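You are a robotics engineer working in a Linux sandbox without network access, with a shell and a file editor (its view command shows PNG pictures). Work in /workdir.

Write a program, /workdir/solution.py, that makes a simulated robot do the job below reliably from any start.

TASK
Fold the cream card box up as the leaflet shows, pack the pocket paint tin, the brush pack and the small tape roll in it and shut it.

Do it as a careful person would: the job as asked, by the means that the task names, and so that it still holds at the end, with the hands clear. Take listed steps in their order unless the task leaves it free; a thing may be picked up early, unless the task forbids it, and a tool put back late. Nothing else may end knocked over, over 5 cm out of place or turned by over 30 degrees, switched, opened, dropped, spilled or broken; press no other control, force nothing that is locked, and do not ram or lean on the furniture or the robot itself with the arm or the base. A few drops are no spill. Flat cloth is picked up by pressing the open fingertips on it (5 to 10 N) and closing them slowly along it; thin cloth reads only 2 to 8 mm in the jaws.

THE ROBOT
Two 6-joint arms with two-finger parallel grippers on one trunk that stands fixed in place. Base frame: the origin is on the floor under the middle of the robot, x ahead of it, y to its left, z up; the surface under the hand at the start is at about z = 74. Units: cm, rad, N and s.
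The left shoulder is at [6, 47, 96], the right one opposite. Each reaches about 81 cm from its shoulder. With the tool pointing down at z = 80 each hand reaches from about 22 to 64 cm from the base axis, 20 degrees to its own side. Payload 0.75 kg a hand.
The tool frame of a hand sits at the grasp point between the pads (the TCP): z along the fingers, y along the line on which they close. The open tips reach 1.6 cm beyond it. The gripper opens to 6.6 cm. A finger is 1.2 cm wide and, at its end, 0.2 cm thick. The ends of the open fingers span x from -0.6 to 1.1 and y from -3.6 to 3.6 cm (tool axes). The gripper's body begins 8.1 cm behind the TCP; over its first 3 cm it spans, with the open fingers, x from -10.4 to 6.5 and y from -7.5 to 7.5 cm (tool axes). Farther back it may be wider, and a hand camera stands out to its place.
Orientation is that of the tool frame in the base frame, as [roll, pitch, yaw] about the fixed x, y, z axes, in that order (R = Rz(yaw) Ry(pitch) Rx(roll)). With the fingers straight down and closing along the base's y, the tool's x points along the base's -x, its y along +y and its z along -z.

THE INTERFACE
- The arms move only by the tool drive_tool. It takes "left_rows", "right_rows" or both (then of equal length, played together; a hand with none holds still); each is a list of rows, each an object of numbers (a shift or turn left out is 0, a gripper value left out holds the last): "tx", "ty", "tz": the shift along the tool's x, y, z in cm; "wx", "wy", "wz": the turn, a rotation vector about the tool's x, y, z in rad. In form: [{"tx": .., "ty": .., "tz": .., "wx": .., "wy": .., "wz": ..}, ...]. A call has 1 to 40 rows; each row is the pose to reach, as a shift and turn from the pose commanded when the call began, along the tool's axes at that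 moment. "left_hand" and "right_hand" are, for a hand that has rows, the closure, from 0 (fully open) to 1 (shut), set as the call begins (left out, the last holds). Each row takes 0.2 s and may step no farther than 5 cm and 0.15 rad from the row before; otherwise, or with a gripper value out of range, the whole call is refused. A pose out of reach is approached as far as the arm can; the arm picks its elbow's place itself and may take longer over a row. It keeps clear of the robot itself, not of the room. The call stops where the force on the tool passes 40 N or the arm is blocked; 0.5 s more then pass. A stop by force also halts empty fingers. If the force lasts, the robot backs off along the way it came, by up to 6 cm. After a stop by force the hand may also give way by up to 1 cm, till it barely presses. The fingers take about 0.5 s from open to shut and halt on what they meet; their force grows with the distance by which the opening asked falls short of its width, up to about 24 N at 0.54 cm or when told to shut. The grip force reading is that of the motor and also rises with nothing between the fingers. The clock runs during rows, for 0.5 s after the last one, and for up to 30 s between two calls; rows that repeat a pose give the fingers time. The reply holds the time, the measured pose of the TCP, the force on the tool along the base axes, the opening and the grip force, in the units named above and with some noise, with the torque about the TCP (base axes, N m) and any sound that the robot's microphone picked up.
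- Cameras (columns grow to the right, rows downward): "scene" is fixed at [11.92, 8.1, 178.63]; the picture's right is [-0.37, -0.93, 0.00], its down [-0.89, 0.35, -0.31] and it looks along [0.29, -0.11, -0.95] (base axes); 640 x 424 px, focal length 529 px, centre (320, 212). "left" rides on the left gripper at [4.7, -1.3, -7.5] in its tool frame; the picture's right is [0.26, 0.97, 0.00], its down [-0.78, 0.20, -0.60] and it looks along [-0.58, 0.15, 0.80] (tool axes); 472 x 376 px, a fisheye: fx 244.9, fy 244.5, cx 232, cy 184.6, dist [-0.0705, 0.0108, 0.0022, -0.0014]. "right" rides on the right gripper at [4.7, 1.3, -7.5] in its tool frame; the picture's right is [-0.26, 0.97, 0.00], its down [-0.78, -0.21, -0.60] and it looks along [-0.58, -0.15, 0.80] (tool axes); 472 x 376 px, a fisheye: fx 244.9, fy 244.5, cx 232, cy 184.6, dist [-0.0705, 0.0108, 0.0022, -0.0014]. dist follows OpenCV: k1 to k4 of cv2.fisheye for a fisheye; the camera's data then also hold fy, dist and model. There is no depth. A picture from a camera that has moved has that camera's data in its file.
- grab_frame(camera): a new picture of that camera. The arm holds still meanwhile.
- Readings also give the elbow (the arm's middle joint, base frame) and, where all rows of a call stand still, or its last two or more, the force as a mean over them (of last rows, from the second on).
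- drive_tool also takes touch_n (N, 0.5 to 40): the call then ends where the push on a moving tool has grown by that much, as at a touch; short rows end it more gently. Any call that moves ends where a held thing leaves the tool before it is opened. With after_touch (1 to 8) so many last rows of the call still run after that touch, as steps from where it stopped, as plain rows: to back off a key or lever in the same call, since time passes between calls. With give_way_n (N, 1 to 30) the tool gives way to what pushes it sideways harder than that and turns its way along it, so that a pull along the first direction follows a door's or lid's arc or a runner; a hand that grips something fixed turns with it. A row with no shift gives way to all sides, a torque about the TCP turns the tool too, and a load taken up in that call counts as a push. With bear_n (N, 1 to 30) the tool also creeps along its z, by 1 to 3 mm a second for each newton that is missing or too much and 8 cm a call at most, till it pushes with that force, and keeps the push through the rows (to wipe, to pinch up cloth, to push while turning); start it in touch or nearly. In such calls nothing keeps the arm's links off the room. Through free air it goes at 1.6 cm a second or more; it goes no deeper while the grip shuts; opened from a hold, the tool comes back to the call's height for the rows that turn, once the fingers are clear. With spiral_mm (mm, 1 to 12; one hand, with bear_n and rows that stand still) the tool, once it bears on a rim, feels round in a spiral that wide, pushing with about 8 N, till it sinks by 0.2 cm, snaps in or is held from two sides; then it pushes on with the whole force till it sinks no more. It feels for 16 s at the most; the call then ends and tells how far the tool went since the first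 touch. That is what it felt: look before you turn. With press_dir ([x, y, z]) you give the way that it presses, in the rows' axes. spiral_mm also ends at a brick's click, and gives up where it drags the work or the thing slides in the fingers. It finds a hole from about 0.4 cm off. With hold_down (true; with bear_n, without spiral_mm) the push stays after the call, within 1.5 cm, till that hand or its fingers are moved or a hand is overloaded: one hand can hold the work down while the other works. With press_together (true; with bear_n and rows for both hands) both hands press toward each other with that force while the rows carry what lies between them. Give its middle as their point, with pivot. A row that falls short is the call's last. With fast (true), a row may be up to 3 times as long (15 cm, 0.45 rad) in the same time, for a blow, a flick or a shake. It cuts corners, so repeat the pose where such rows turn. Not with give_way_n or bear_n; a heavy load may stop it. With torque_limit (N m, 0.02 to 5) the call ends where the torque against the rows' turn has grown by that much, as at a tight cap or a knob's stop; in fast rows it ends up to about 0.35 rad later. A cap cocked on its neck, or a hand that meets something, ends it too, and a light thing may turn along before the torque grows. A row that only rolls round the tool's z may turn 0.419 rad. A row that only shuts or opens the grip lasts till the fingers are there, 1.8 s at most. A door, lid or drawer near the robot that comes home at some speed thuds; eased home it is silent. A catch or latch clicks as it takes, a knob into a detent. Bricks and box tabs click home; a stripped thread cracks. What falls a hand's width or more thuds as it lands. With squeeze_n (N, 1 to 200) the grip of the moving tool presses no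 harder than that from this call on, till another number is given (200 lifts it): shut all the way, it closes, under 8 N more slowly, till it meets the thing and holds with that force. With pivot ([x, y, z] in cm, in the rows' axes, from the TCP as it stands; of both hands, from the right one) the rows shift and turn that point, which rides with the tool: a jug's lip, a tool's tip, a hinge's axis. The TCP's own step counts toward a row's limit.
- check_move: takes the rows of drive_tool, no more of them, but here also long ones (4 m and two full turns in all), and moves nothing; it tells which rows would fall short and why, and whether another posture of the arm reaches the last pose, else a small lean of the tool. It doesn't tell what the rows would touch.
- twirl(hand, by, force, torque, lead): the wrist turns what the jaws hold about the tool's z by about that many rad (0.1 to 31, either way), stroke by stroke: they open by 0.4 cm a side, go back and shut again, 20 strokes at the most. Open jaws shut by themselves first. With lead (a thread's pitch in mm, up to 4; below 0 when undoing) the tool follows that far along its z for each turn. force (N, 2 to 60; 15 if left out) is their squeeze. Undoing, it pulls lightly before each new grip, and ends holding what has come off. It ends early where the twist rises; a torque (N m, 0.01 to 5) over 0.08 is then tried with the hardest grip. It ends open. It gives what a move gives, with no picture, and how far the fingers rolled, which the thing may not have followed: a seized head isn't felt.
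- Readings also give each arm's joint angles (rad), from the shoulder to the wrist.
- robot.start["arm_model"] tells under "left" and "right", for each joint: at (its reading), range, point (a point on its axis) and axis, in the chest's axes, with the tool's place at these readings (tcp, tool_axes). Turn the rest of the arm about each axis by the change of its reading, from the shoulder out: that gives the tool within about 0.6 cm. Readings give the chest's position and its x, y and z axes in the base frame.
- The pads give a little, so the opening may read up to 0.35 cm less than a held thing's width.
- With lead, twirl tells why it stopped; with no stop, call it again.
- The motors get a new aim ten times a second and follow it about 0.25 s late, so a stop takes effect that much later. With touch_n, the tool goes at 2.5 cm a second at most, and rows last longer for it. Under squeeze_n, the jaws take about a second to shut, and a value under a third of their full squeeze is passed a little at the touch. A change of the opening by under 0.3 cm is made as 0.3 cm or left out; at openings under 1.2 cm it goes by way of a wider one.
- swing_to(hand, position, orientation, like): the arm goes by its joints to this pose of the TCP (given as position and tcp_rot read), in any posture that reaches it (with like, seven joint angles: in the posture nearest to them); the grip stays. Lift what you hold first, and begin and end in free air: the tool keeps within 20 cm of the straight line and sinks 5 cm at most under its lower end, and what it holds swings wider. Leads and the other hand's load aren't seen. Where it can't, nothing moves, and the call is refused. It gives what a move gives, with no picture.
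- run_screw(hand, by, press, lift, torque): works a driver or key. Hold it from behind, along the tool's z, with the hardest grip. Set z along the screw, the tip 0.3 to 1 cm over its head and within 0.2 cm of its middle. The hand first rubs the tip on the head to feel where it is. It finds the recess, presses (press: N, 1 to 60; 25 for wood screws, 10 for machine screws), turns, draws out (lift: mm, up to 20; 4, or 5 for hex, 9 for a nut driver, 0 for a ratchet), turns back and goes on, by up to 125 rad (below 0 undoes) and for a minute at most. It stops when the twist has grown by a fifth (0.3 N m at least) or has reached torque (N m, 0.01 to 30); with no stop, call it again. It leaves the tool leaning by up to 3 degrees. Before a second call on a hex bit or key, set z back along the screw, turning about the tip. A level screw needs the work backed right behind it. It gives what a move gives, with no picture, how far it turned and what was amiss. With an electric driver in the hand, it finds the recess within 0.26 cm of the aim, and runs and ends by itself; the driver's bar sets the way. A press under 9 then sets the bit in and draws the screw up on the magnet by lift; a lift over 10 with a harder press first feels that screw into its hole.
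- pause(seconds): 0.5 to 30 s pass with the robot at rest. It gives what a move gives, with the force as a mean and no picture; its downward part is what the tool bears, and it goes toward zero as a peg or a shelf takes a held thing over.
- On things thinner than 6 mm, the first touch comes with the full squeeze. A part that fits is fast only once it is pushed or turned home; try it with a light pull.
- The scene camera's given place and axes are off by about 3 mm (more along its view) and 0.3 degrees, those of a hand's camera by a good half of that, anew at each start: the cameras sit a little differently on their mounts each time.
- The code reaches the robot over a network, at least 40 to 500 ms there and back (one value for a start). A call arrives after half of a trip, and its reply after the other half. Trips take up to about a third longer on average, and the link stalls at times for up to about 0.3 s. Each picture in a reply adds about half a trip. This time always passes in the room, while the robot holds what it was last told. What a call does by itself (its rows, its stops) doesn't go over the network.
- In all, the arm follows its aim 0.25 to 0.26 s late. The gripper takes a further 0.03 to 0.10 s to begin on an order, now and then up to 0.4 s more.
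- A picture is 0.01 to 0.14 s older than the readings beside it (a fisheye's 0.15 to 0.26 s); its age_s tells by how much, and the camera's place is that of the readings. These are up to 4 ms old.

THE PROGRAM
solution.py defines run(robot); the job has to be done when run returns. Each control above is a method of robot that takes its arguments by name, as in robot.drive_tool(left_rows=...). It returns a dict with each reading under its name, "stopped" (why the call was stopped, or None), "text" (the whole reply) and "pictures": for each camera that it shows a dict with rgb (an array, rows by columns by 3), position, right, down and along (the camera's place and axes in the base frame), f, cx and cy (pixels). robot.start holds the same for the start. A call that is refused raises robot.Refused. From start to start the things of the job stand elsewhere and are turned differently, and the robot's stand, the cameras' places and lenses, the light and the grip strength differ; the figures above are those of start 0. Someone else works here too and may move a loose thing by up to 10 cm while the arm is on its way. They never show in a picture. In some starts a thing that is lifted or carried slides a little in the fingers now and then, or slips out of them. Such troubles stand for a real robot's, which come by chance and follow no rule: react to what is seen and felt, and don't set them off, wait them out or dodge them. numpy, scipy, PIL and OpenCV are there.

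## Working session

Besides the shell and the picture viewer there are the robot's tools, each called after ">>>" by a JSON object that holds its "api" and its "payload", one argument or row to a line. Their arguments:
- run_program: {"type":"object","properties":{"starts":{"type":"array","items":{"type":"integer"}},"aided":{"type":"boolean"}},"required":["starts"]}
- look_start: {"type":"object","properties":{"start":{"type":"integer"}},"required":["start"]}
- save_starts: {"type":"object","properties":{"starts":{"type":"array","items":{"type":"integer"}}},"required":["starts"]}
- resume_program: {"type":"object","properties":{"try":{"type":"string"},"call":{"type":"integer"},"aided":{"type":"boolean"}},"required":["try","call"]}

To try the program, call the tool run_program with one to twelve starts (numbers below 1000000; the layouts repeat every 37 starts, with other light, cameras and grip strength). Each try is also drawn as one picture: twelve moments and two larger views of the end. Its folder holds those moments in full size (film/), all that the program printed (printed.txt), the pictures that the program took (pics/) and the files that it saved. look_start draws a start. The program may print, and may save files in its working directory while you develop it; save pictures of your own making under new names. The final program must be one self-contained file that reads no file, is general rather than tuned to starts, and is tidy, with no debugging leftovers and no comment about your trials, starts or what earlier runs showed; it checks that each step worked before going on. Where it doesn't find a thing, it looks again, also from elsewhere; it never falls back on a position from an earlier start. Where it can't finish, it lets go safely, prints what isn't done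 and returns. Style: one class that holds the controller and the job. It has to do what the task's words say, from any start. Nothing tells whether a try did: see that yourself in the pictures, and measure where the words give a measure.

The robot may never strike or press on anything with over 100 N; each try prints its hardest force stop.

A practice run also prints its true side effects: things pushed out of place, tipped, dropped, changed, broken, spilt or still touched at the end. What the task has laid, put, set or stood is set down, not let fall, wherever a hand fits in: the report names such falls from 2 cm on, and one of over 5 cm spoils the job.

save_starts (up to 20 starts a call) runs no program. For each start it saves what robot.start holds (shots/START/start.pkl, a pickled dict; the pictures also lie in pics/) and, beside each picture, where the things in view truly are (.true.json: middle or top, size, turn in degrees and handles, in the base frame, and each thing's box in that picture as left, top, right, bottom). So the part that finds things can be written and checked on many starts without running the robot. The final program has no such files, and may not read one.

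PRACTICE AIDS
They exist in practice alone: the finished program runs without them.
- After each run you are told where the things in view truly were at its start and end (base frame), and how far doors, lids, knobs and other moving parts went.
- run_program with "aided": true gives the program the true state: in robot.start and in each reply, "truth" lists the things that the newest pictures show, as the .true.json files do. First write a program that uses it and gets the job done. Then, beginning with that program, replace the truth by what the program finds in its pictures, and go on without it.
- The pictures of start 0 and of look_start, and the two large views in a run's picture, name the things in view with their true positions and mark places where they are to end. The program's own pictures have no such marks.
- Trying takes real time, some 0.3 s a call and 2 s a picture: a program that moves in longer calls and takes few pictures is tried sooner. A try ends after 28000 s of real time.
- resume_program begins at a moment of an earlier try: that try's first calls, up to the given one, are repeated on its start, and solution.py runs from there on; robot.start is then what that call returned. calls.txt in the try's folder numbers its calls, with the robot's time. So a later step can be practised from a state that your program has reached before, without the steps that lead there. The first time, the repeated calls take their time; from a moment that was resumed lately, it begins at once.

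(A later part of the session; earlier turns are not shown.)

```bash
cd /workdir/dev; cat p1*; cat p2*
```

```text
import itertools
from contextlib import suppress
import numpy as np, cv2
from scipy.ndimage import map_coordinates
from scipy.optimize import least_squares
from scipy.spatial.distance import cdist
from scipy.spatial.transform import Rotation

HANDS = ('left', 'right')
def vec(*a): return np.array(a, float)
U, V, W = np.eye(3)
def unit(a): return a / (np.linalg.norm(a) + 1e-12)
def turn(axis, deg):
    x, y, z = axis; k = np.array([[0, -z, y], [z, 0, -x], [-y, x, 0]]); t = np.radians(deg)
    return np.eye(3) + np.sin(t) * k + (1 - np.cos(t)) * k @ k
def log_rot(R): return Rotation.from_matrix(R).as_rotvec()
def exp_rot(w): return Rotation.from_rotvec(w).as_matrix()
def upright(y): return np.column_stack([np.cross(y, -W), y, -W])
def lean(toward, deg): return turn(np.cross(W, toward), deg)
def heading(deg): return turn(W, deg) @ U
def sind(a): return np.sin(np.radians(a))
def cosd(a): return np.cos(np.radians(a))
def blur(image, pixels): return cv2.GaussianBlur(image, (0, 0), pixels)

TIP = vec(.25, 0, 1.6)
CORNERS = np.array([[.93, -3.37, 1.5], [.93, 3.37, 1.5]])
PLAY = vec(2.2, 20.5, 7, 3.5, 5, 5) * 1e-3
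STIFFNESS = vec(150, 200, 218, 45, 48, 20)
# in tool axes: balls (x, y, z, radius) that fill a finger and the body, and points up a finger's edges from its tip
FINGER = np.array([[.3, .3, .8, .55], [.3, .7, -.6, .9], [.4, 1.2, -2.4, 1.4], [.5, 1.7, -4.8, 2.0], [.5, 2.1, -7.6, 2.3]])
RIDGES = np.array([[x * (.6 + .13 * d), y * (.2 + .4 * d), -d] for x in (1, -1) for y in (0, 1) for d in np.arange(0, 5, .2)])
BODY = np.array([[x, y, -10.5, 2.3] for x in (-1.2, 1.2) for y in (-5.4, -1.8, 1.8, 5.4)] + [[5, 1, -8, 1.7], [5, -1, -8, 1.7], [-4.5, 0, -12.5, 2.4],
                [-8, 0, -11.3, 3.1], [0, 0, -15, 3.6], [0, 0, -20, 4.]])

def mirrored(half): return half + [(-u, v) for u, v in half[::-1]]
def make_panels():
    """name: (parent, point on the hinge, outward direction, outline), all in the flat blank"""
    p = {'base': (None, None, None, mirrored([(8.65, -8.15), (8.65, 8.15)])),
         'front': ('base', (0, -8.15), -V, mirrored([(8.75, -13.06), (8.75, -8.15)])),
         'rim': ('front', (0, -13.06), -V, mirrored([(8.4, -13.76), (8.4, -13.06)])),
         'inner': ('rim', (0, -13.76), -V, mirrored([(3, -18.4), (3.2, -18.7), (6.2, -18.7), (6.4, -18.4), (8.15, -18.4), (8.3, -13.76)])),
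         'back': ('base', (0, 8.15), V, mirrored([(8.75, 8.15), (8.75, 13.06)])),
         'lid': ('back', (0, 13.06), V, mirrored([(8.3, 13.06), (8.3, 28.4)])),
         'flap': ('lid', (0, 28.4), V, mirrored([(7.8, 28.4), (6.65, 32.58)]))}
    for name, s in (('near', -1), ('far', 1)):
        def side(points): return [(s * u, v) for u, v in points][::s]
        p[name] = ('base', (s * 8.65, 0), s * U, side([(8.65, -7.82), (13.6, -7.82), (13.6, 7.82), (8.65, 7.82)]))
        p[name + ' front ear'] = (name, (s * 11, -7.82), -V, side([(8.9, -13.8), (12.4, -13.8), (13.45, -11.8), (13.45, -7.82), (8.9, -7.82)]))
        p[name + ' back ear'] = (name, (s * 11, 7.82), V, side([(8.9, 7.82), (13.45, 7.82), (13.45, 11.5), (12.4, 13.5), (8.9, 13.5)]))
        p[name + ' wing'] = ('lid', (s * 8.2, 21), s * U, side([(8.3, 13.85), (9.3, 14.2), (10.3, 15.05), (11.3, 16.4), (12.33, 18.35), (12.33, 26.3), (8.3, 27.8)]))
    return p
PANELS = make_panels()
HINGES = list(PANELS)[1:]
def lineage(name): return [name] + lineage(PANELS[name][0]) if PANELS[name][0] else []
CARRIES = np.array([[n in lineage(m) for n in HINGES] for m in PANELS])

def rest_angle(most):
    """Where a crease springs back to after it has been bent over that far."""
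    return .62 * (most - 14)

def make_edges():
    """Points along the panels' outlines: panel number, point, tangent, outward normal, and whether the card is cut there."""
    rows = []
    for i, name in enumerate(PANELS):
        outline = np.array(PANELS[name][3]); others = [np.float32(PANELS[n][3]) for n in PANELS if n != name]
        for a, b in zip(outline, np.roll(outline, -1, 0)):
            t = unit(b - a); n = t[::-1] * [1, -1]
            if cv2.pointPolygonTest(np.float32(outline), tuple((a + b) / 2 + n * .05), False) > 0: n = -n
            for s in np.arange(.4, np.linalg.norm(b - a) - .3, .5):
                p = a + t * s
                rows.append([i, *p, .15, *t, 0, *n, 0, all(cv2.pointPolygonTest(o, tuple(p + n * .02), False) < 0 for o in others)])
    rows = np.array(rows)
    return rows[:, 0].astype(int), rows[:, 1:4], rows[:, 4:7], rows[:, 7:10], rows[:, 10] > 0
EDGES = make_edges()

def hull_planes(outline):
    """Rows (nu, nv, -limit) of the half planes that bound a panel."""
    hull = cv2.convexHull(np.float32(outline))[:, 0]; t = np.roll(hull, -1, 0) - hull
    n = t[:, ::-1] * [1, -1] / np.linalg.norm(t, axis=1)[:, None]
    return np.resize(np.column_stack([n, -(n * hull).sum(1)]), (10, 3))
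HULLS = np.array([hull_planes(p[3]) for p in PANELS.values()])

# what the estimate holds: joint offsets, cameras' seats, the joints' slack in one picture, the box's place, its hinges
JOINTS = {'left': slice(0, 6), 'right': slice(6, 12)}
SEAT = {'left': slice(12, 18), 'right': slice(18, 24), 'scene': slice(24, 30)}
SLACK, PLACE, FOLDS = slice(30, 36), slice(36, 39), slice(39, 39 + len(HINGES))

# the things to pack: size, and the place in the box (u, v, turn) with the spot where each is lowered
SIZES = {'brush pack': vec(10.5, 3.4, 1.6), 'paint tin': vec(9, 4.6, 1.7), 'tape roll': vec(5.1, 5.1, 1.8)}
BERTHS = {'brush pack': (0, 5, 0), 'paint tin': (-3.1, -1.8, 90), 'tape roll': (3.4, -1.6, 0)}
def footprint(name, pose):
    """The outline on the table of a thing at pose (x, y, turn in degrees)."""
    a = np.arange(0, 360, 15)
    shape = np.column_stack([cosd(a), sind(a)] if name == 'tape roll' else [(1, -1, -1, 1), (1, 1, -1, -1)])
    return shape * SIZES[name][:2] / 2 @ turn(W, pose[2])[:2, :2].T + pose[:2]

class Packer:
    def __init__(self, robot):
        self.robot = robot
        self.last = dict(robot.start)
        self.arm = {}
        for h in HANDS:
            m = robot.start['arm_model'][h]
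            used = [i for i, r in enumerate(m['range']) if r[1] > r[0]]
            axes = np.array(m['axis'])[used]
            chest = np.array(robot.start['chest position'])
            self.arm[h] = dict(used=used, at=np.array(m['at'])[used], range=np.array(m['range'])[used],
                               point=np.array(m['point'])[used] + chest, axis=axes / np.linalg.norm(axes, axis=1)[:, None],
                               tcp=np.array(m['tcp']) + chest, R=Rotation.from_matrix(np.array(m['tool_axes']).T).as_matrix())
        self.x = np.zeros(FOLDS.stop)
        self.P = np.diag(np.r_[[.02, .02, .02, .04, .04, .04] * 2, [.15, .15, .25, .004, .004, .004] * 2, .3, .3, .6, [.006] * 3, np.zeros(9 + len(HINGES))] ** 2)
        self.mount = {}
        for h in HANDS:
            (p, R), (eye, axes) = self.read(h), self.given(robot.start['pictures'][h])
            self.mount[h] = R.T @ (eye - p), R.T @ axes
        self.aim = {h: (self.read(h)[0], upright(V)) for h in HANDS}
        self.bias, self.trims = {h: np.zeros(6) for h in HANDS}, {h: 0 for h in HANDS}
        self.goal = {h: self.tip(h) for h in HANDS}
        self.way = {h: np.zeros(6) for h in HANDS}
        self.push = {h: np.zeros(3) for h in HANDS}
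        self.table, self.near, self.dice, self.mishaps, self.firm, self.watcher = 74., 0., np.random.default_rng(0), 0, False, None
        self.blocks, self.items, self.packed, self.load, self.heard, self.astray, self.norm = [], {}, [], None, '', set(), {}

    # ---- arm model
    def fk(self, h, q):
        a = self.arm[h]; R = np.eye(3); t = np.zeros(3); points = []; axes = []
        for point, axis, dq in zip(a['point'], a['axis'], q - a['at']):
            points.append(R @ point + t); axes.append(R @ axis)
            step = turn(axis, np.degrees(dq)); t = t + R @ (point - step @ point); R = R @ step
        p = R @ a['tcp'] + t
        return p, R @ a['R'], np.vstack([np.cross(axes, p - np.array(points)).T, np.array(axes).T])

    def posture(self, h, p, R):
        """Joint angles for a TCP pose in closed form, and the reach that is left (cm)."""
        a = self.arm[h]; shoulder, elbow, wrist = a['point'][[1, 2, 4]]
        upper, fore = np.linalg.norm(elbow - shoulder), np.linalg.norm(wrist - elbow)
        def angles(w, R):
            d = w - shoulder; r = min(np.linalg.norm(d), upper + fore - .3)
            waist = np.arctan2(d[1], d[0]); out = heading(np.degrees(waist)); across = np.cross(W, out)
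            rise = np.arctan2(d[2], np.hypot(d[0], d[1])) + np.arccos(np.clip((upper**2 + r * r - fore**2) / (2 * upper * r), -1, 1))
            bend = np.arccos(np.clip((r * r - upper**2 - fore**2) / (2 * upper * fore), -1, 1))
            f = out * np.cos(rise - bend) + W * np.sin(rise - bend); pitch = unit(np.cross(f, R[:, 2]))
            return (vec(waist, -rise, bend, np.arctan2(np.cross(across, pitch) @ f, across @ pitch), np.arccos(np.clip(f @ R[:, 2], -1, 1)),
                        np.arctan2(np.cross(pitch, R[:, 1]) @ R[:, 2], pitch @ R[:, 1])), np.array([W, across, across, f, pitch, R[:, 2]]))
        w = p + R @ a['R'].T @ (wrist - a['tcp'])
        home, axes = angles(wrist, a['R'])
        return a['at'] + (angles(w, R)[0] - home) * np.sign((axes * a['axis']).sum(1)), upper + fore - np.linalg.norm(w - shoulder)

    def ik(self, h, p, R):
        q, spare = self.posture(h, p, R)
        for _ in range(2 if spare > .5 else 0):
            p1, R1, J = self.fk(h, q)
            q = q + np.linalg.solve(J.T @ J + 1e-4 * np.eye(6), J.T @ np.r_[p - p1, log_rot(R @ R1.T)])
        return q

    def read(self, h):
        return np.array(self.last[h + '_position']), Rotation.from_euler('xyz', self.last[h + '_tcp_rot']).as_matrix()

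    def joints(self, h): return self.ik(h, *self.read(h)) + self.x[JOINTS[h]]

    def tip(self, h):
        p, R, _ = self.fk(h, self.joints(h))
        return p + R @ TIP, R

    def gap(self, h): return self.last[h + '_finger_gap']

    # ---- motion
    def call(self, name, **args):
        reply = getattr(self.robot, name)(**args)
        self.last.update(reply); self.heard += reply['text'].partition('heard')[2]
        return reply

    @staticmethod
    def between(a, b, n):
        w = log_rot(a[1].T @ b[1])
        return [(a[0] + (b[0] - a[0]) * i / n, a[1] @ exp_rot(w * i / n)) for i in range(1, n + 1)]

    @staticmethod
    def steps(a, b, shift, angle):
        return int(max(np.linalg.norm(b[0] - a[0]) / shift, np.linalg.norm(log_rot(a[1].T @ b[1])) / angle) - 1e-6) + 1

    def lead(self, h, q, way, force):
        """How far the joints' aim has to lie ahead of q for friction, weight and the force that the hand is to exert."""
        J = self.fk(h, q)[2]; stretch = np.hypot(*J[:2, 0]) / 10 - 5.2
        return way * (PLAY + vec(0, .002, 0, 0, 0, 0) * stretch) + self.bias[h] - vec(0, .005, 0, 0, 0, 0) * stretch + J[:3].T @ force / 100 / STIFFNESS

    def trim(self, h):
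        """Learn the joints' standing error from a slow move that ended in free air."""
        q = self.joints(h); self.trims[h] += 1
        error = self.ik(h, *self.aim[h]) + self.x[JOINTS[h]] - q - self.lead(h, q, self.way[h], np.zeros(3))
        self.note('trim', h, np.round(error * 1e3), np.round(self.bias[h] * 1e3))
        self.bias[h] += np.clip(error / min(self.trims[h], 4), -.03 / self.trims[h] - .002, .03 / self.trims[h] + .002)

    def move(self, h, poses, step=3., swing=.12, push=None, rows=1, grip=None, ease=0, **options):
        """Lead the fingertips through poses, allowing for the joints' play and for the push wanted at the end."""
        path = [self.goal[h]]
        for pose in poses:
            if pose is not poses[-1] and self.steps(path[-1], pose, .05, .003) == 1: continue
            path += self.between(path[-1], pose, max(rows, self.steps(path[-1], pose, step, swing)))
        for _ in range(ease): path.insert(-1, self.between(path[-2], path[-1], 2)[0])
        qs = [self.ik(h, p - R @ TIP, R) for p, R in path]
        if push is None: qs[0] = self.joints(h)
        force = np.zeros(3) if push is None else push
        way, mark, aims = self.way[h].copy(), qs[0].copy(), [self.aim[h]]
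        for i, q in enumerate(qs):
            ahead = qs[min(i + 1, len(qs) - 1)]
            moved = np.abs(ahead - mark) > vec(1, 1, 1.5, 3, 3, 5) * 1e-3
            way[moved] = np.sign(ahead - mark)[moved]; mark[moved] = ahead[moved]
            f = self.push[h] + (force - self.push[h]) * i / (len(qs) - 1)
            aim = self.fk(h, q - self.x[JOINTS[h]] + self.lead(h, q, way, f))[:2]
            aims += self.between(aims[-1], aim, self.steps(aims[-1], aim, 4.8, .145))
        self.way[h], self.push[h], self.goal[h] = way, force, path[-1]
        if grip is not None: options[h + '_hand'] = float(np.clip(1 - grip / 6.6, 0, 1))
        for i in range(1, len(aims), 40):
            p0, R0 = self.aim[h]
            table = [dict(zip(('tx', 'ty', 'tz', 'wx', 'wy', 'wz'), map(float, np.r_[R0.T @ (p - p0), log_rot(R0.T @ R)]))) for p, R in aims[i:i + 40]]
            self.aim[h] = aims[i:i + 40][-1]
            reply = self.call('drive_tool', **{h + '_rows': table}, **options); stopped = reply['stopped']
            if 'out of reach' in reply['text']: self.astray.add(h)
            if stopped:
                self.astray.update(HANDS)
                other = HANDS[h == 'left']; kept = self.goal[other], self.push[other]
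                for k in HANDS: self.aim[k], self.goal[k], self.way[k], self.push[k] = self.read(k), self.tip(k), np.zeros(6), np.zeros(3)
                if self.load or 'held thing' not in stopped: raise InterruptedError(stopped)
                self.move(other, [kept[0]], push=kept[1])
                return self.move(h, path[min(np.argmin([self.steps(self.goal[h], pose, .01, .001) for pose in path]) + 1, len(path) - 1):], step, swing, push, **options)
            if 'out of reach' in reply['text'] and np.linalg.norm(self.read(h)[0] - self.aim[h][0]) > 5:
                self.aim[h], self.goal[h] = self.read(h), self.tip(h)
                raise InterruptedError('the arm falls short')

    def go(self, h, p, R=None, **options):
        return self.move(h, [(p, self.goal[h][1] if R is None else R)], **options)

    def shift(self, h, d, **options): return self.go(h, self.goal[h][0] + d, **options)

    def grip(self, h, gap, rows=4, **options):
        push = self.push[h] if self.push[h].any() else None
        return self.shift(h, 0, grip=gap, rows=rows, push=push, **options)

    def travel(self, h, p, R, height=9., **options):
        """Back out along the fingers to a height over the table, swing across clear of the other hand, and go in along the fingers."""
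        watcher, self.watcher = self.watcher, None
        if watcher not in (h, None): self.park(watcher)
        p0, R0 = self.goal[h]
        routes = []
        for extra, aside, early in itertools.product((0, 6, 12), (0, 9, 18), (1, .4, 2.5)):
            a, b = (self.reachable(h, self.lifted(x, r, height + extra), r) for x, r in ((p0, R0), (p, R)))
            routes.append((extra + aside * .8 + 2 * (early != 1), lambda a=a, b=b, aside=aside, early=early: self.route(h, a, R0, b, R, aside, early), None))
        other = self.hand_balls(HANDS[h == 'left'])
        score, poses, _ = self.ranked(h, routes, max(self.gap(h), options.get('grip', 0)), enough=1., avoid=other, panels=self.standing())[0]
        if score > 12: self.note('travel', h, round(score))
        self.move(h, poses + [(p, R)], step=4., swing=.14, ease=3, **options)
        if np.linalg.norm(self.tip(h)[0] - p) > 1.2: self.shift(h, 0, rows=2)

    def route(self, h, a, Ra, b, Rb, aside, early):
        qa, qb = self.ik(h, a - Ra @ TIP, Ra), self.ik(h, b - Rb @ TIP, Rb)
        n = int(max((np.linalg.norm(b - a) + 2 * aside) / 4, np.abs(qb - qa).max() / .2)) + 1
        poses = [(a, Ra)]
        for t in np.arange(1, n) / n:
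            R = self.fk(h, qa + (qb - qa) * t**early)[1]
            poses.append((self.reachable(h, a + (b - a) * t + self.toward(h, b) * aside * np.sin(np.pi * t), R), R))
        return poses + [(b, Rb)]

    def park(self, h):
        """Out of the other hand's way, on the hand's own side."""
        s = 1 if h == 'left' else -1
        p = vec(30, np.clip(self.O[1] + 4 + s * 29, -40, 46), self.table + 17)
        if h == self.watcher: self.watcher = None
        if h in self.astray: self.gauge(h)
        if np.linalg.norm(p - self.goal[h][0]) > 3: self.travel(h, p, upright(heading(90 - s * 58)))
        if self.gap(h) < 6: self.grip(h, 6.6, rows=2, squeeze_n=200)

    def gauge(self, h):
        """A stop shifts the commanded pose; the same approach to the same pose as before the first stop tells by how much."""
        s = 1 if h == 'left' else -1
        p, R = vec(30, 4 + s * 30, self.table + 20), upright(heading(90 - s * 58))
        start, turned, _ = self.fk(h, self.ik(h, p - R @ TIP, R) - .07)
        self.travel(h, start + turned @ TIP, turned)
        self.go(h, p, R, rows=5, ease=2); self.wait(.5)
        (p, R), (aim, axes) = self.read(h), self.aim[h]
        change = np.r_[p - aim, log_rot(R @ axes.T)]; change -= self.norm.setdefault(h, change.copy())
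        self.note('gauge', h, change * [1, 1, 1, 57, 57, 57])
        self.aim[h] = aim + change[:3], exp_rot(change[3:]) @ axes
        self.astray.discard(h)

    def reachable(self, h, p, R):
        short = 2.3 - self.posture(h, p - R @ TIP, R)[1]
        return p + max(short, 0) * unit((self.arm[h]['point'][1] - p + 21 * R[:, 2]) * vec(1, 1, 0))

    # ---- room
    def elbow(self, h, wrist):
        shoulder, elbow, end = self.arm[h]['point'][[1, 2, 4]]
        upper, fore, r = np.linalg.norm([elbow - shoulder, end - elbow, wrist - shoulder], axis=1)
        d = (wrist - shoulder) / r; along = min((upper**2 + r * r - fore**2) / (2 * r), upper)
        return shoulder + d * along + unit(W - d * d[2]) * np.sqrt(max(upper**2 - along**2, 0))

    def balls(self, h, p, R, gap):
        """Balls (x, y, z, radius) that fill the fingers, the hand's body and the forearm."""
        b = np.vstack([FINGER + [0, gap / 2, 0, 0], (FINGER + [0, gap / 2, 0, 0]) * [1, -1, 1, 1], BODY])
        wrist = p - 21.6 * R[:, 2]; forearm = wrist + np.outer((.16, .33, .5, .7), self.elbow(h, wrist) - wrist)
        return np.column_stack([np.vstack([p + (b[:, :3] - TIP) @ R.T, forearm]), np.r_[b[:, 3], [6.3] * 4]])

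    def arm_balls(self, h):
        p, R = self.goal[h]; wrist = p - 21.6 * R[:, 2]; elbow = self.elbow(h, wrist)
        return np.column_stack([np.vstack([np.linspace(wrist, elbow, 9), np.linspace(elbow, self.arm[h]['point'][1], 7)]), np.full(16, 5.)])

    def hand_balls(self, h): return self.balls(h, *self.goal[h], self.gap(h))

    def lifted(self, p, R, height=9.): return p + R[:, 2] * max(self.table + height - p[2], 0) / min(R[2, 2], -.6)

    def swept(self, h, poses, gap):
        """The room that a hand takes in poses, and over the first and the last of them."""
        ends = [(self.lifted(p, R), R, *rest) for p, R, *rest in (poses[0], poses[-1])]
        return np.vstack([self.balls(h, *(*pose, gap)[:3]) for pose in poses + ends])

    def margin(self, h, poses, gap, avoid=None, panels=(), items=()):
        """The least room (cm) that the poses leave: to the end of reach, joint stops, furniture, panels and the balls avoid."""
        least = 9.
        low, high = self.arm[h]['range'].T
        before = None
        for p, R, *_ in poses:
            q, spare = self.posture(h, p - R @ TIP, R)
            least = min(least, spare - 1.2, 10 * (min((q - low).min(), (high - q).min(), q[4] - .25) - .05))
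            if before is not None and np.abs(q - before).max() > 2.5: return -9.
            before = q
        if least < -3: return least
        b = np.stack([self.balls(h, *(*pose, gap)[:3]) for pose in poses])
        least = min(least, (b[:, 10:, 2] - b[:, 10:, 3]).min() - self.table, (b[:, [4, 9], 2] - 2.3).min() - self.table + 1)
        b = b.reshape(-1, 4)
        for centre, axes, half in self.blocks + [self.panel_block(n) for n in panels] + [self.item_block(n) for n in items]:
            d = np.abs((b[:, :3] - centre) @ axes) - half
            least = min(least, (np.linalg.norm(np.maximum(d, 0), axis=1) + np.minimum(d.max(1), 0) - b[:, 3]).min() + (.5 if half[2] < .2 else 0))
        if avoid is not None:
            least = min(least, (np.linalg.norm(b[:, None, :3] - avoid[:, :3], axis=2) - b[:, None, 3] - avoid[:, 3]).min())
        return least

    def ranked(self, h, options, gap, keep=1, enough=1.5, **room):
        """options are (cost, poses, tag); gives the best as (cost with a penalty for lack of room, poses, tag)."""
        best = []
        for cost, poses, tag in sorted(options, key=lambda o: o[0]):
            if len(best) == keep and cost > best[-1][0]: break
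            if callable(poses): poses = poses()
            m = self.margin(h, poses, gap, **room)
            best = sorted(best + [(cost + 15 * max(0, enough - m) + 60 * max(0, -m), poses, tag)], key=lambda o: o[0])[:keep]
        return best

    def toward(self, h, p): return unit((self.arm[h]['point'][1] - p) * vec(1, 1, 0))

    def attitudes(self, h, p, leans=(0, 12, 24, 34, 44)):
        """(cost, R) of the ways a shut hand may stand over a point."""
        home = self.toward(h, p)
        for deg in leans:
            for side in (0, 30, -30, 60, -60, 90, -90) if deg else (0,):
                for roll in (0, 45, -45, 90, -90, 135, -135):
                    yield deg * .6 + abs(side) * .06 + abs(roll) * .05, lean(turn(W, side) @ home, deg) @ upright(turn(W, roll - 90) @ home)

    def standing(self, *but): return [n for n in PANELS if n not in but and self.panel_block(n)[0][2] > self.table + .6]

    def team(self, work, gap, spots):
        """work: {hand: options}; spots(tag): (cost, u, v) where the other hand may hold the card down. Gives both hands' parts."""
        best, panels = None, self.standing()
        options = sorted([(*o, h) for h in work for o in self.ranked(h, work[h], gap, keep=6)], key=lambda o: o[0])
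        def whim(): return self.dice.random() * 7 * self.mishaps
        if options[0][0] > 36: self.relocate(work, gap, options[0][0])
        for cost, poses, tag, h in options:
            if best and cost + 10 > best[0]: break
            other = HANDS[h == 'left']
            holds = [(c + extra + whim(), [(self.at(u, v, .3), R)], (u, v)) for extra, u, v in spots(tag) if self.at(u, v)[0] > self.near + 2
                     for c, R in self.attitudes(other, self.at(u, v))]
            c, hold, spot = self.ranked(other, holds, 0, avoid=self.swept(h, poses, gap), panels=panels)[0]
            c += whim()
            if not best or cost + c < best[0]: best = cost + c, h, tag, other, hold[0], cost, spot
        self.note('team', best[1], round(best[5]), round(best[0] - best[5]), best[6], 'lean', np.round(self.B.T @ -best[4][1][:, 2], 2))
        return best[1:5]

    def press(self, h, p, force):
        """Lower the shut fingers from just above p until they push on it."""
        R = self.goal[h][1]; p = p + W * (.5 * abs(R[2, 0]) + .2 * abs(R[2, 1]))
        self.go(h, p + W * 2, grip=0, squeeze_n=200, rows=3)
        self.go(h, p + W * .8, step=.6)
        self.go(h, p, step=.3, push=-3 * W)
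        self.shift(h, 0, push=-force * W, rows=3)
        if self.tip(h)[0][2] > p[2] + 1: raise InterruptedError('the hand has met something else')

    def hover(self, h, p, R):
        """Come near a point of the box, see that it still lies there, and shut the fingers."""
        self.travel(h, p - R[:, 2] * 7.5, R, grip=4)
        self.look(h)
        self.grip(h, 0, rows=1, squeeze_n=200)

    def hold(self, h, p, R, force=20):
        spot = self.B.T @ (p - self.O)
        self.hover(h, p, R)
        self.press(h, self.at(*spot), force)

    def settle(self, h, d, **options):
        """A slow move through free air that ends at rest."""
        self.shift(h, d, step=.4, ease=2, **options); self.trim(h)

    def let_go(self, h):
        self.shift(h, 1. * W, step=.3)

    def note(self, *a): pass
```

```bash
cd /workdir/dev; cat p3.py
```

```text
    # ---- box model
    @property
    def O(self): return vec(*self.x[PLACE][:2], self.table)

    @property
    def B(self): return turn(W, np.degrees(self.x[PLACE][2]))

    @property
    def angle(self): return dict(zip(HINGES, np.degrees(self.x[FOLDS])))

    def at(self, u, v, w=0.): return self.O + self.B @ vec(u, v, w)

    def doubt(self, where, spread):
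        """Forget how part of the estimate hangs together with the rest."""
        index = np.arange(len(self.x))[where]
        self.P[index, :] = 0; self.P[:, index] = 0; self.P[index, index] = np.square(spread)

    def placed(self, name, angles=None):
        """Rotation and shift that carry a panel from the flat blank to its place in the box frame."""
        parent, hinge, out, _ = PANELS[name]
        if parent is None: return np.eye(3), np.zeros(3)
        angles = angles or self.angle
        R, t = self.placed(parent, angles); own = turn(np.cross(out, W), angles[name]); pivot = vec(*hinge, .15)
        return R @ own, t + R @ (pivot - own @ pivot)

    def panel_block(self, name):
        R, t = self.placed(name); outline = np.array(PANELS[name][3]); lo, hi = outline.min(0), outline.max(0)
        return self.at(*(R @ vec(*(lo + hi) / 2, .15) + t)), self.B @ R, vec(*(hi - lo) / 2, .15)

    def frames(self, angles=None):
        """Every panel's rotation and shift from the flat blank to the base frame."""
        angles, O, B = angles or self.angle, self.O, self.B
        own = [self.placed(n, angles) for n in PANELS]
        return np.array([B @ R for R, _ in own]), np.array([O + B @ t for _, t in own])

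    # ---- seeing
    @staticmethod
    def given(picture):
        u, _, v = np.linalg.svd(np.column_stack([picture['right'], picture['down'], picture['along']]))
        return np.array(picture['position'], float), u @ v

    def view(self, name, picture=None):
        picture = picture or self.call('grab_frame', camera=name)['pictures'][name]
        rgb = np.float32(picture['rgb']) + 4; shade, warmth = np.log(rgb.mean(2)), np.log(rgb[..., 0] / rgb[..., 2])
        view = dict(picture, name=name, pose=self.given(picture), shade=blur(shade, .7), warmth=blur(warmth, 1), red=blur(np.log(rgb[..., 0] / rgb[..., 1]), 1))
        view['brown'] = blur(2 * warmth - shade / 2, .7) + 6 * blur(np.abs(blur(shade, .6) - blur(shade, 1.1)), 1)
        view['gloom'] = np.float32((view['shade'] < np.percentile(view['shade'], 96) - 1.2) & (view['warmth'] < np.median(view['warmth']) + .15))
        view['robot'] = np.vstack([self.hand_balls(h)[:10] * [1, 1, 1, 1.15] if h == name else np.vstack([self.hand_balls(h), self.arm_balls(h)]) for h in HANDS])
        if name in HANDS:
            R = view['pose'][1] @ self.mount[name][1].T
            view['q'] = self.ik(name, view['pose'][0] - R @ self.mount[name][0], R)
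        return view

    def eye(self, view):
        """Where the camera truly stood, by the present estimate."""
        name, (p, R) = view['name'], view['pose']
        if name in HANDS:
            (p0, R0, _), (p1, R1, _) = self.fk(name, view['q']), self.fk(name, view['q'] + self.x[JOINTS[name]] + self.x[SLACK])
            p, R = p1 + R1 @ R0.T @ (p - p0), R1 @ R0.T @ R
        seat = self.x[SEAT[name]]
        return p + R @ seat[:3], R @ exp_rot(seat[3:])

    @staticmethod
    def project(view, eye, points):
        d = (points - eye[0]) @ eye[1]
        if view.get('model') == 'fisheye':
            r = np.hypot(d[..., 0], d[..., 1]) + 1e-9; a = np.minimum(np.arctan2(r, d[..., 2]), 1.5)
            scale = a * np.polyval([*view['dist'][::-1], 1], a * a) / r
        else:
            scale = 1 / np.maximum(d[..., 2], 1e-3)
        return d[..., :2] * scale[..., None] * [view['f'], view.get('fy', view['f'])] + [view['cx'], view['cy']]

    @staticmethod
    def sample(image, pixels): return map_coordinates(image, [pixels[..., 1], pixels[..., 0]], order=1, mode='nearest')

    @staticmethod
    def first_hit(frames, origin, points):
        """How far along the rays to points (1 is at the point) the card is first met."""
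        o, d = (origin - frames[1])[:, None] @ frames[0], (points - origin) @ frames[0]
        s = (.15 - o[..., 2]) / (d[..., 2] + 1e-9)
        hit = o + d * s[..., None]; hit[..., 2] = 1
        return np.where((s > 0) & (HULLS @ hit.transpose(0, 2, 1) < 0).all(1), s, np.inf).min(0)

    def in_sight(self, view, X):
        """Which of the points X lie within the picture and not behind the robot."""
        eye = self.eye(view); ray = X - eye[0]; depth = np.linalg.norm(ray, axis=1); half = np.array(view['shade'].shape[::-1]) / 2
        centre = view['robot'][:, :3] - eye[0]; along = ray @ centre.T / depth[:, None]; s = np.clip(along, 0, depth[:, None])
        return ((np.abs(self.project(view, eye, X) - half) < half - 6).all(1) & (ray @ eye[1][:, 2] > .5 * depth)
                & (s * s - 2 * s * along + (centre**2).sum(1) > view['robot'][:, 3]**2).all(1))

    def outline(self, view, panels=slice(None), angles=None):
        """The edges of panels that the view should show: panel, point in the blank, pixel, normal in the picture, and the width in pixels of
        the brown cut face (0 for an edge that shows as the card's border against the table)."""
        eye, frames, a = self.eye(view), self.frames(angles), angles or self.angle
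        covered = [n.endswith('front ear') and a['front'] > 80 or n.endswith('back ear') and a['back'] + a['lid'] > 160 for n in PANELS]
        panel, point, tangent, normal, cut = (e[np.isin(EDGES[0], np.setdiff1d(np.arange(len(PANELS))[panels], np.flatnonzero(covered)))] for e in EDGES)
        R = frames[0][panel]; X, tangent, normal = (np.einsum('nij,nj->ni', R, a) for a in (point, tangent, normal))
        X += frames[1][panel]; ray = X - eye[0]; depth = np.linalg.norm(ray, axis=1)
        across = np.cross(ray, tangent); across /= np.linalg.norm(across, axis=1)[:, None]
        across *= np.where((normal * across).sum(1) < 0, -1, 1)[:, None]
        rise = (R[:, :, 2] * across).sum(1); border = X + R[:, :, 2] * .15 * np.sign(rise)[:, None]
        probes = border + across * (.25 + depth[:, None] * .008), border + across * .06, border - across * .2, X + normal * .1
        beside, near, within, on = self.first_hit(frames, eye[0], np.vstack(probes)).reshape(4, -1)
        clear = np.isinf(beside) & np.isinf(near)
        width = .3 * np.abs(rise) * view['f'] / depth * (cut & ((normal * ray).sum(1) < 0) & (beside > 1 + .8 / depth))
        lined = width > np.where(clear, 1.4, .7)
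        X, point = np.where(lined[:, None], X, border), point + np.outer(.15 * np.sign(rise) * ~lined, W)
        pixel, along, beyond = self.project(view, eye, np.stack([X, X + .05 * tangent, X + .05 * across]))
        along -= pixel; length = np.linalg.norm(along, axis=1)
        n = along[:, ::-1] * [1, -1] / (length[:, None] + 1e-9); n *= np.sign(((beyond - pixel) * n).sum(1))[:, None]
        clear &= eye[0][0] + ray[:, 0] * (self.table - eye[0][2]) / ray[:, 2] > self.near + .4
        seen = np.where(lined, on > 1 - .6 / depth, clear & (within > 1 - 1 / depth)) & self.in_sight(view, X) & (length > .02 * view['f'] / depth)
        seen &= np.maximum(*(self.sample(view['gloom'], pixel + d * n) for d in (-4, 4))) < .5
        if (seen & ~lined).any(): seen &= lined | (self.sample(view['warmth'], pixel + 5 * n) < np.median(self.sample(view['warmth'], (pixel - 4 * n)[seen & ~lined])) + .14)
        return panel[seen], point[seen], pixel[seen], n[seen], (width * lined)[seen]

    def contrast(self, view, pixel, n, width, reach):
        """How plainly an edge shows (1 and more: plainly) at half-pixel steps along the normals."""
        at = pixel[:, None] + np.arange(-reach - 3, reach + 3.1, .5)[None, :, None] * n[:, None]
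        strength, lined = np.zeros((len(at), at.shape[1] - 12)), width > 0
        shade, warmth = (self.sample(view[k], at[~lined]) for k in ('shade', 'warmth'))
        step, tint = shade[:, 4:-8] - shade[:, 8:-4], warmth[:, 4:-8] - warmth[:, 8:-4]
        lighter, warmer = shade[:, :-12] - shade[:, 12:], warmth[:, :-12] - warmth[:, 12:]
        strength[~lined] = np.hypot(step, 2 * tint) * ((warmer > .08) | (warmer > -.03) & (lighter > .2)) * (lighter < 1.05) / .12
        at, n, width = at[lined, 6:-6], n[lined, None], width[lined, None, None]
        def brown(d): return sum(self.sample(view['brown'], at + d * n + t * n[..., ::-1] * [1, -1]) for t in (-1.5, 0, 1.5)) / 3
        middle = (brown(width * .22) + brown(width * -.22)) / 2
        a, b = (middle - brown(s * (width / 2 + 2.2)) for s in (1, -1))
        strength[lined] = (np.minimum(a, b) + .15 * np.abs(a - b) * (np.minimum(a, b) > 0)) / (.05 + .045 * np.minimum(width[..., 0], 3))
        return strength

    def merit(self, view, panels=slice(None), angles=None, reach=1.5):
        """The number of edge points that the picture bears out, less the number that it denies; edges that fall together count once."""
        _, _, pixel, n, width = self.outline(view, panels, angles)
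        strength = (self.contrast(view, pixel, n, width, reach) * (1 - .4 * np.linspace(-1, 1, int(4 * reach + 1))**2)).max(1, initial=0)
        return ((np.clip(strength, 0, 2) - 1) / np.exp(-cdist(pixel, pixel, 'sqeuclidean') / 14).sum(1)).sum()

    def slopes(self, view, panel, point, n):
        """Where points of the card lie along the normals n in the picture, and how that changes with the estimate."""
        eye, (Rs, ts), name = self.eye(view), self.frames(), view['name']
        X = np.einsum('nij,nj->ni', Rs[panel], point) + ts[panel]
        at = (self.project(view, eye, X) * n).sum(1)
        g = np.column_stack([(self.project(view, eye, X + d * 1e-3) * n).sum(1) - at for d in np.eye(3)]) * 1e3
        def spin(centre): return np.cross(X - centre, g)
        J = np.zeros((len(X), len(self.x)))
        J[:, SEAT[name]] = -np.hstack([g @ eye[1], spin(eye[0]) @ eye[1]])
        if name in HANDS:
            tcp, _, arm = self.fk(name, view['q'] + self.x[JOINTS[name]])
            J[:, JOINTS[name]] = J[:, SLACK] = -np.hstack([g, spin(tcp)]) @ arm
        J[:, PLACE] = np.column_stack([g[:, :2], spin(self.O)[:, 2]])
        for i, (_, hinge, out, _) in enumerate(list(PANELS.values())[1:]):
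            J[:, FOLDS.start + i] = spin(Rs[i + 1] @ vec(*hinge, .15) + ts[i + 1]) @ (Rs[i + 1] @ np.cross(out, W)) * CARRIES[panel, i]
        return at, J, np.linalg.norm(g, axis=1)

    def correct(self, prior, J, error, weight):
        """One step of the estimate toward what was measured; gives the covariance after it."""
        H = J.T @ (J * weight[:, None])
        after = np.linalg.solve(np.eye(len(prior)) + self.P @ H, self.P)
        self.x = prior + after @ (J.T @ (weight * error) + H @ (self.x - prior))
        return (after + after.T) / 2

    def align(self, view, prior, reaches, panels):
        """Draw the model's edges onto the picture's. Gives the covariance and, for the points that should be seen, their panels,
        whether they agree, and how much each tells of the box's place along u and along v."""
        for reach in reaches:
            panel, point, pixel, n, width = self.outline(view, panels)
            if len(pixel) < 8: return self.P, panel, panel < 0, pixel * 0
            strength = self.contrast(view, pixel, n, width, reach)
            best = np.clip((strength * (1 - .5 * np.linspace(-1, 1, strength.shape[1])**2)).argmax(1), 1, strength.shape[1] - 2)
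            a, b, c = (strength[np.arange(len(best)), best + k] for k in (-1, 0, 1))
            found = (b > 1) & (b >= a) & (b >= c)
            target = (pixel * n).sum(1) - reach + (best + np.clip((a - c) / (2 * a - 4 * b + 2 * c - 1e-6), -.5, .5)) / 2
            for _ in range(2):
                at, J, scale = self.slopes(view, panel, point, n)
                after = self.correct(prior, J, target - at, found / np.hypot(.7, .06 * scale)**2 / (1 + ((target - at) / (.3 * reach))**2)**2)
        return after, panel, found & (np.abs(target - at) < np.maximum(1.3, .11 * scale)), (J[:, PLACE][:, :2] @ self.B[:2, :2] / scale[:, None])**2

    def observe(self, view, tries=1, panels=slice(None), least=20):
        """Update the estimate if the picture bears the model out (True). False if it denies the model, None if it leaves that open."""
        self.doubt(SLACK, vec(1.5, 2, 2.5, 4, 5, 4) * 1e-3)
        prior, results = self.x.copy(), []
        panel, point, _, n, _ = self.outline(view, panels)
        view['slack'] = np.zeros(6)
        if len(panel) < 8: return None
        J = self.slopes(view, panel, point, n)[1]
        spread = np.sqrt(np.percentile(((J @ self.P) * J).sum(1), 80))
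        reaches = [r for r in (26, 18, 12, 8, 5) if r < 3.5 * spread + 2] + [3, 3]
        sizes, modes = np.linalg.eigh(self.P @ J.T @ J @ self.P)
        kicks = [self.P @ J.T @ J @ m for m in modes.T[::-1][:3]]
        kicks = [k * 1.2 * spread / np.sqrt(np.mean((J @ k)**2) + 1e-12) * s for k in kicks for s in (1, -1)]
        for kick in ([0] + kicks)[:tries]:
            self.x = prior + kick
            after, panel, agree, share = self.align(view, prior, reaches, panels)
            results.append(((agree - .3).sum(), self.x, after, panel, agree, share))
            if (agree - .85).sum() > 0 and agree.sum() > 40: break
        _, x, after, panel, agree, share = max(results, key=lambda r: r[0])
        denied = ((agree - .4) @ share < -2.5).any()
        good = not denied and agree.sum() > max(.55 * len(agree), least)
        self.note('see', view['name'], agree.sum(), len(agree), len(results), 'spread %.1f' % spread, '' if good else 'DENIED' if denied else 'OPEN')
        self.x, self.P = (x, after) if good else (prior, self.P)
        view['slack'], view['agreed'] = self.x[SLACK].copy(), np.bincount(panel, agree, len(PANELS))
        self.x[SLACK] = 0
        return True if good else False if denied else None

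    def trials(self, name):
        """The angles at which a panel, and those that bend with it, may have been left."""
        def rolled(front, roll):
            rim = np.interp(roll, (0, 50, 90, 118, 180), (0, 4, 14, 38, 88))
            return dict(front=front, rim=rim, inner=roll - rim)
        if name == 'inner': return [rolled(self.angle['front'], roll) for roll in range(0, 130, 3)]
        if name == 'front':
            return ([rolled(0, roll) for roll in range(0, 80, 4)] + [rolled(front, roll) for front in (15, 28, 36, 42, 46, 49, 52, 55, 59) for roll in range(20, 130, 5)]
                    + [rolled(front, 180) for front in (86, 88, 90)])
        if name == 'back':
            flap = min(self.angle['flap'], 64)
            return ([dict(back=back, lid=lid, flap=flap) for back in range(0, 70, 4) for lid in range(0, 70 if back > 15 else 1, 5)]
                    + [dict(back=back, lid=total - back, flap=90) for back in (85, 88) for total in (168, 172, 176, 180)])
        return [{name: a} for a in np.arange(-50 * name.endswith(' ear'), 121, 2.5)]

    def bend(self, **angles):
        for name, a in angles.items(): self.x[FOLDS.start + HINGES.index(name)] = np.radians(a)

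    def read_hinge(self, view, name):
        """Set a hinge to the angle that the picture bears out best."""
        own = np.array([n == name or name in lineage(n) and not n.endswith(' ear') for n in PANELS])
        self.x[SLACK], angle, peaks, fits, trials = view['slack'], self.angle, [], [], self.trials(name)
        def surprise(t): return min(sum(abs(t[n] - angle[n]) for n in t) / 10, 3)
        for trial in sorted(trials, key=lambda t: surprise(t) - self.merit(view, own, angle | t, 1.5 + (len(t) > 1))):
            if len(peaks) < 3 * len(trials[0]) and all(max(abs(trial[n] - p.get(n, 90)) for n in trial) > 7 for p in peaks): peaks.append(trial)
        before = self.x.copy(); self.doubt(FOLDS, .04 * own[1:])
        for peak in peaks:
            self.x = before.copy(); self.bend(**peak)
            self.align(view, self.x.copy(), (3, 3), own)
            fits.append((self.merit(view) - surprise(peak), self.x[FOLDS]))
        self.x = before; self.x[FOLDS], self.x[SLACK] = max(fits, key=lambda f: f[0])[1], 0

    def take_in(self, view, names, spread, lost=False):
        """Read from a picture where the box lies and how far the named panels are bent; gives the verdict as observe does."""
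        before, ears = self.x.copy(), [n for n in HINGES if n.endswith(' ear') and PANELS[n][0] in names and self.angle[n] < -10 and n not in names]
        known = np.array([not set(names) & set(lineage(n)) for n in PANELS])
        self.doubt(PLACE, spread); self.doubt(FOLDS, .015 * (np.abs(self.x[FOLDS]) > .1))
        seen = bool(self.search(view, np.degrees(self.x[PLACE][2]) + np.arange(-45, 46, 3), known)) if lost else self.observe(view, 7, known, 12)
        if names and seen is not False:
            for name in [*names, *ears]: self.read_hinge(view, name)
            self.doubt(PLACE, (.12, .12, .008) if seen else spread)
            self.doubt(FOLDS, [.04 if set(names) & set(lineage(n)) else .025 * (abs(a) > 5) for n, a in self.angle.items()])
            seen = self.observe(view, 1, least=15)
        if not seen: self.x = before
        return seen

    def plan(self, view, image, height, grid):
        """The picture as a map of the level plane at a height over the table."""
        pixels = np.float32(self.project(view, self.eye(view), np.dstack([*grid, np.full_like(grid[0], self.table + height)])))
        return cv2.remap(image, pixels, None, cv2.INTER_LINEAR, borderMode=cv2.BORDER_REPLICATE)

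    def search(self, view, yaws, panels=slice(None)):
        """Find the box anywhere on the table by its outline."""
        cell, half = .4, 90
        grid = np.meshgrid(np.arange(-20, 110, cell), np.arange(-70, 90, cell))
        shade, warmth = (self.plan(view, view[k], .2, grid) for k in ('shade', 'warmth'))
        floor = np.percentile(shade[100:280, 110:220], 90) - 1.
        gx, gy = (cv2.Sobel(np.maximum(shade, floor) + 2 * warmth, cv2.CV_32F, *d) / 8 for d in ((1, 0), (0, 1)))
        size = np.hypot(gx, gy) + .06; gx, gy = blur(gx / size, 1), blur(gy / size, 1)
        eye, best = self.eye(view)[0], (-np.inf,)
        for yaw in yaws:
            self.x[PLACE][2] = np.radians(yaw); shape = np.zeros((2 * half + 1,) * 2, np.uint8)
            for R, t, panel in zip(*self.frames(), PANELS.values()):
                X = np.column_stack([panel[3], np.full(len(panel[3]), .15)]) @ R.T + t
                X = eye + (X - eye) * ((self.table + .2 - eye[2]) / (X[:, 2:] - eye[2]))
                cv2.fillPoly(shape, [np.int32(((X - self.O)[:, :2] / cell + half) * 16)], 255, cv2.LINE_AA, 4)
            score = sum(cv2.filter2D(g, -1, cv2.Sobel(np.float32(shape), cv2.CV_32F, *d)) for g, d in ((gx, (1, 0)), (gy, (0, 1))))
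            i = np.unravel_index(score.argmax(), score.shape)
            if score[i] > best[0]: best = score[i], grid[0][i], grid[1][i], np.radians(yaw)
        self.x[PLACE] = best[1:]; self.doubt(PLACE, (.6, .6, .03))
        return self.observe(view, 7, panels)

    def finger_corner(self, view, pixel):
        x, y = np.round(pixel).astype(int) - 16
        patch = cv2.resize(np.float32(view['rgb'][y:y + 32, x:x + 32]).mean(2), None, fx=4, fy=4, interpolation=cv2.INTER_CUBIC)
        dark, light = np.percentile(patch[-12:], 15), np.percentile(patch[:12], 10)
        labels = cv2.connectedComponents(np.uint8(patch < dark + min(light - dark, 90) / 2))[1]
        rows, columns = np.nonzero(labels == np.bincount(labels[-1], minlength=2)[1:].argmax() + 1)
        if light < dark + 30 or not len(rows) or rows.min() < 4: return vec(np.nan, np.nan)
        return (vec(columns[rows <= rows.min() + 1].mean(), rows.min()) + .5) / 4 - .5 + [x, y]

    def seat_camera(self, h, views):
        """Tell how the camera sits on the hand from where it shows the open fingers' corners."""
        p, R = self.mount[h]
        def pixels(seat): return self.project(views[0], (p + R @ seat[:3], R @ exp_rot(seat[3:])), CORNERS)
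        seen = np.array([np.ravel([self.finger_corner(v, c) for c in pixels(np.zeros(6))]) for v in views])
        if (np.isfinite(seen).sum(0) < 2).any(): return
        seat, J = self.x[SEAT[h]], np.zeros((4, len(self.x)))
        J[:, SEAT[h]] = np.column_stack([(pixels(seat + d) - pixels(seat)).ravel() * 1e4 for d in np.eye(6) * 1e-4])
        self.P = self.correct(self.x.copy(), J, np.nanmedian(seen, 0) - pixels(seat).ravel(), np.full(4, 1.5))

    def calibrate(self, h):
        """Look at the flat blank from several postures, which tells how far the arm's joints are off their readings."""
        views, agreed = [self.view(h, self.robot.start['pictures'][h])], 0
        for u, v, w, roll, tilt, way in ((0, 0, 15, 0, 0, 0), (-7, 8, 10, -80, 20, 80), (-7, -9, 9, 0, 25, 0), (7, -6, 9, 90, 25, -50), (7, 9, 8, 0, 30, 40),
                                         (0, 6, 7, -80, 5, 0), (-6, 0, 8, 100, 20, -90), (0, 16, 12, 45, 10, 0), (-5, -5, 13, -45, 20, 40), (3, 0, 12, 0, 25, 0)):
            p = self.at(u, v, w); home = self.toward(h, p)
            wanted = lean(turn(W, way) @ home, tilt) @ upright(turn(W, roll - 90) @ home)
            options = [(np.degrees(np.linalg.norm(log_rot(wanted.T @ R))) + d * 3, [(p + home * d, R), (p + home * d - 1.2 * W, R)], None)
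                       for _, R in self.attitudes(h, p) for d in (0, 5, 10, 15)]
            self.travel(h, *self.ranked(h, options, 6.6, avoid=self.hand_balls(HANDS[h == 'left']))[0][1][0], grip=6.6)
            self.settle(h, -1.2 * W); self.wait(.5)
            views.append(self.view(h)); agreed += bool(self.observe(views[-1], 7))
            if agreed == 7: break
        self.seat_camera(h, views)
        self.goal[h] = self.tip(h)
        self.gauge(h); self.park(h)
        return agreed >= 4

    def table_map(self, view, xs, ys):
        """The colours (shade, warmth, redness) on a grid over the table, and where the view shows neither robot nor box."""
        X = np.dstack([*np.meshgrid(xs, ys, indexing='ij'), np.full((len(xs), len(ys)), self.table)]).reshape(-1, 3)
        pixel = self.project(view, self.eye(view), X)
        free = self.in_sight(view, X) & np.isinf(self.first_hit(self.frames(), self.eye(view)[0], X))
        return np.column_stack([self.sample(view[k], pixel) for k in ('shade', 'warmth', 'red')]).reshape(len(xs), -1, 3), free.reshape(len(xs), -1)

    def bare(self, view):
        """The bare table's colour in a view."""
        colour, free = self.table_map(view, np.arange(self.near + 1, self.far - 1), np.arange(self.right + 1, self.right + 55))
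        return np.median(colour[free], 0) if free.sum() > 20 else np.full(3, np.nan)

    def measure_table(self, views):
        """Find the table's near and right edges and the foot of the leaflet."""
        xs, ys = np.arange(6, 90, .4), np.arange(-60, 50, .4)
        votes = 0
        for view in views:
            colour, free = self.table_map(view, xs, ys); shade, warmth, _ = np.moveaxis(colour - self.bare(view), 2, 0)
            votes = votes + free * np.isfinite(shade) * np.where((np.abs(warmth) < .11) & (shade > -.65) & (shade < .27), 1., -1.)
        def rise(profile, places, low, high):
            step = np.convolve(profile, np.r_[np.linspace(.5, 1, 9), 0, -np.linspace(1, .5, 9)], 'same')
            return places[np.where((places > low) & (places < high), step, -np.inf).argmax()]
        def rows(low, high): return votes[:, (ys > low) & (ys < high)].sum(1)
        def columns(low, high): return votes[(xs > low) & (xs < high)].sum(0)
        self.near = rise(rows(self.O[1] - 28, self.O[1] + 5), xs, 14, self.O[0] - 5)
        self.right = rise(columns(self.near + 2, self.near + 32), ys, -52, self.O[1] - 18)
        self.far = rise(-rows(self.right + 20, self.right + 50), xs, self.near + 28, self.near + 55)
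        end = rise(-columns(self.far + 1, self.far + 6), ys, self.right + 3, self.right + 30)
        tilt = lean(U, 15)
        self.blocks = [(vec(self.far, end + 25, self.table) + tilt @ vec(4, 0, 16), tilt, vec(4, 25, 18)), (vec(0, 0, self.table), np.eye(3), vec(17.7, 70, 11.3))]
        self.note('table', np.round([self.near, self.right, self.far, end], 1))

    def item_block(self, name):
        x, y, yaw = self.items[name]
        return vec(x, y, self.table + SIZES[name][2] / 2), turn(W, yaw), SIZES[name] / 2

    def spot(self, view, name):
        """A thing's pose (x, y, turn), found by its colour and fitted to its silhouette; None if the view doesn't show it well."""
        size, cell, eye = SIZES[name], .12, self.eye(view)[0]
        xs, ys = np.arange(self.near - 4, self.far + 20, cell), np.arange(self.right - 4, self.right + 66, cell)
        warmth, red = (self.plan(view, view[k], size[2], np.meshgrid(xs, ys)) - b for k, b in zip(('warmth', 'red'), self.bare(view)[1:]))
        mask = {'paint tin': warmth < -.24, 'brush pack': (red > .42) & (warmth < 1.75 * red), 'tape roll': (warmth - red > .34) & (red < .45 * (warmth - red))}[name]
        mask = cv2.morphologyEx(cv2.morphologyEx(np.uint8(mask), cv2.MORPH_OPEN, np.ones((2, 2))), cv2.MORPH_CLOSE, np.ones((9, 9)))
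        ways = np.array([heading(a)[:2] for a in range(0, 360, 10)]).T
        best = .2, None
        for contour in cv2.findContours(mask, cv2.RETR_EXTERNAL, cv2.CHAIN_APPROX_NONE)[0]:
            hull = cv2.convexHull(contour)
            if not .5 < cv2.contourArea(hull) * cell**2 / (size[0] * size[1]) < 2.2: continue
            points = hull[:, 0] * cell + [xs[0], ys[0]]; reach = (points @ ways).max(0)
            rim = np.column_stack([points[(points @ ways).argmax(0)] + .3 * ways.T, np.full(36, self.table + size[2])])
            shown = self.in_sight(view, rim) & (self.first_hit(self.frames(), eye, rim) > 1)
            if shown.sum() < 27: continue
            shrink = (eye[2] - self.table - size[2]) / (eye[2] - self.table)
            def misfit(a):
                top = footprint(name, a)
                return ((np.vstack([top, eye[:2] + (top - eye[:2]) * shrink]) @ ways).max(0) + a[3] - reach)[shown]
            fit = min((least_squares(misfit, [*points.mean(0), yaw, 0], x_scale=[1, 1, 20, 1]) for yaw in (0, 60, 120)), key=lambda f: f.cost)
            error = np.hypot(fit.fun.std(), fit.x[3] * .4)
            self.note('fit', name, view['name'], np.round(fit.x, 2), round(fit.fun.std(), 2), shown.sum()) if error > .2 else 0
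            if error < best[0] and fit.x[0] > self.near - 2 and fit.x[1] > self.right - 2: best = error, fit.x[:3] * [1, 1, name != 'tape roll']
        return best[1]
```

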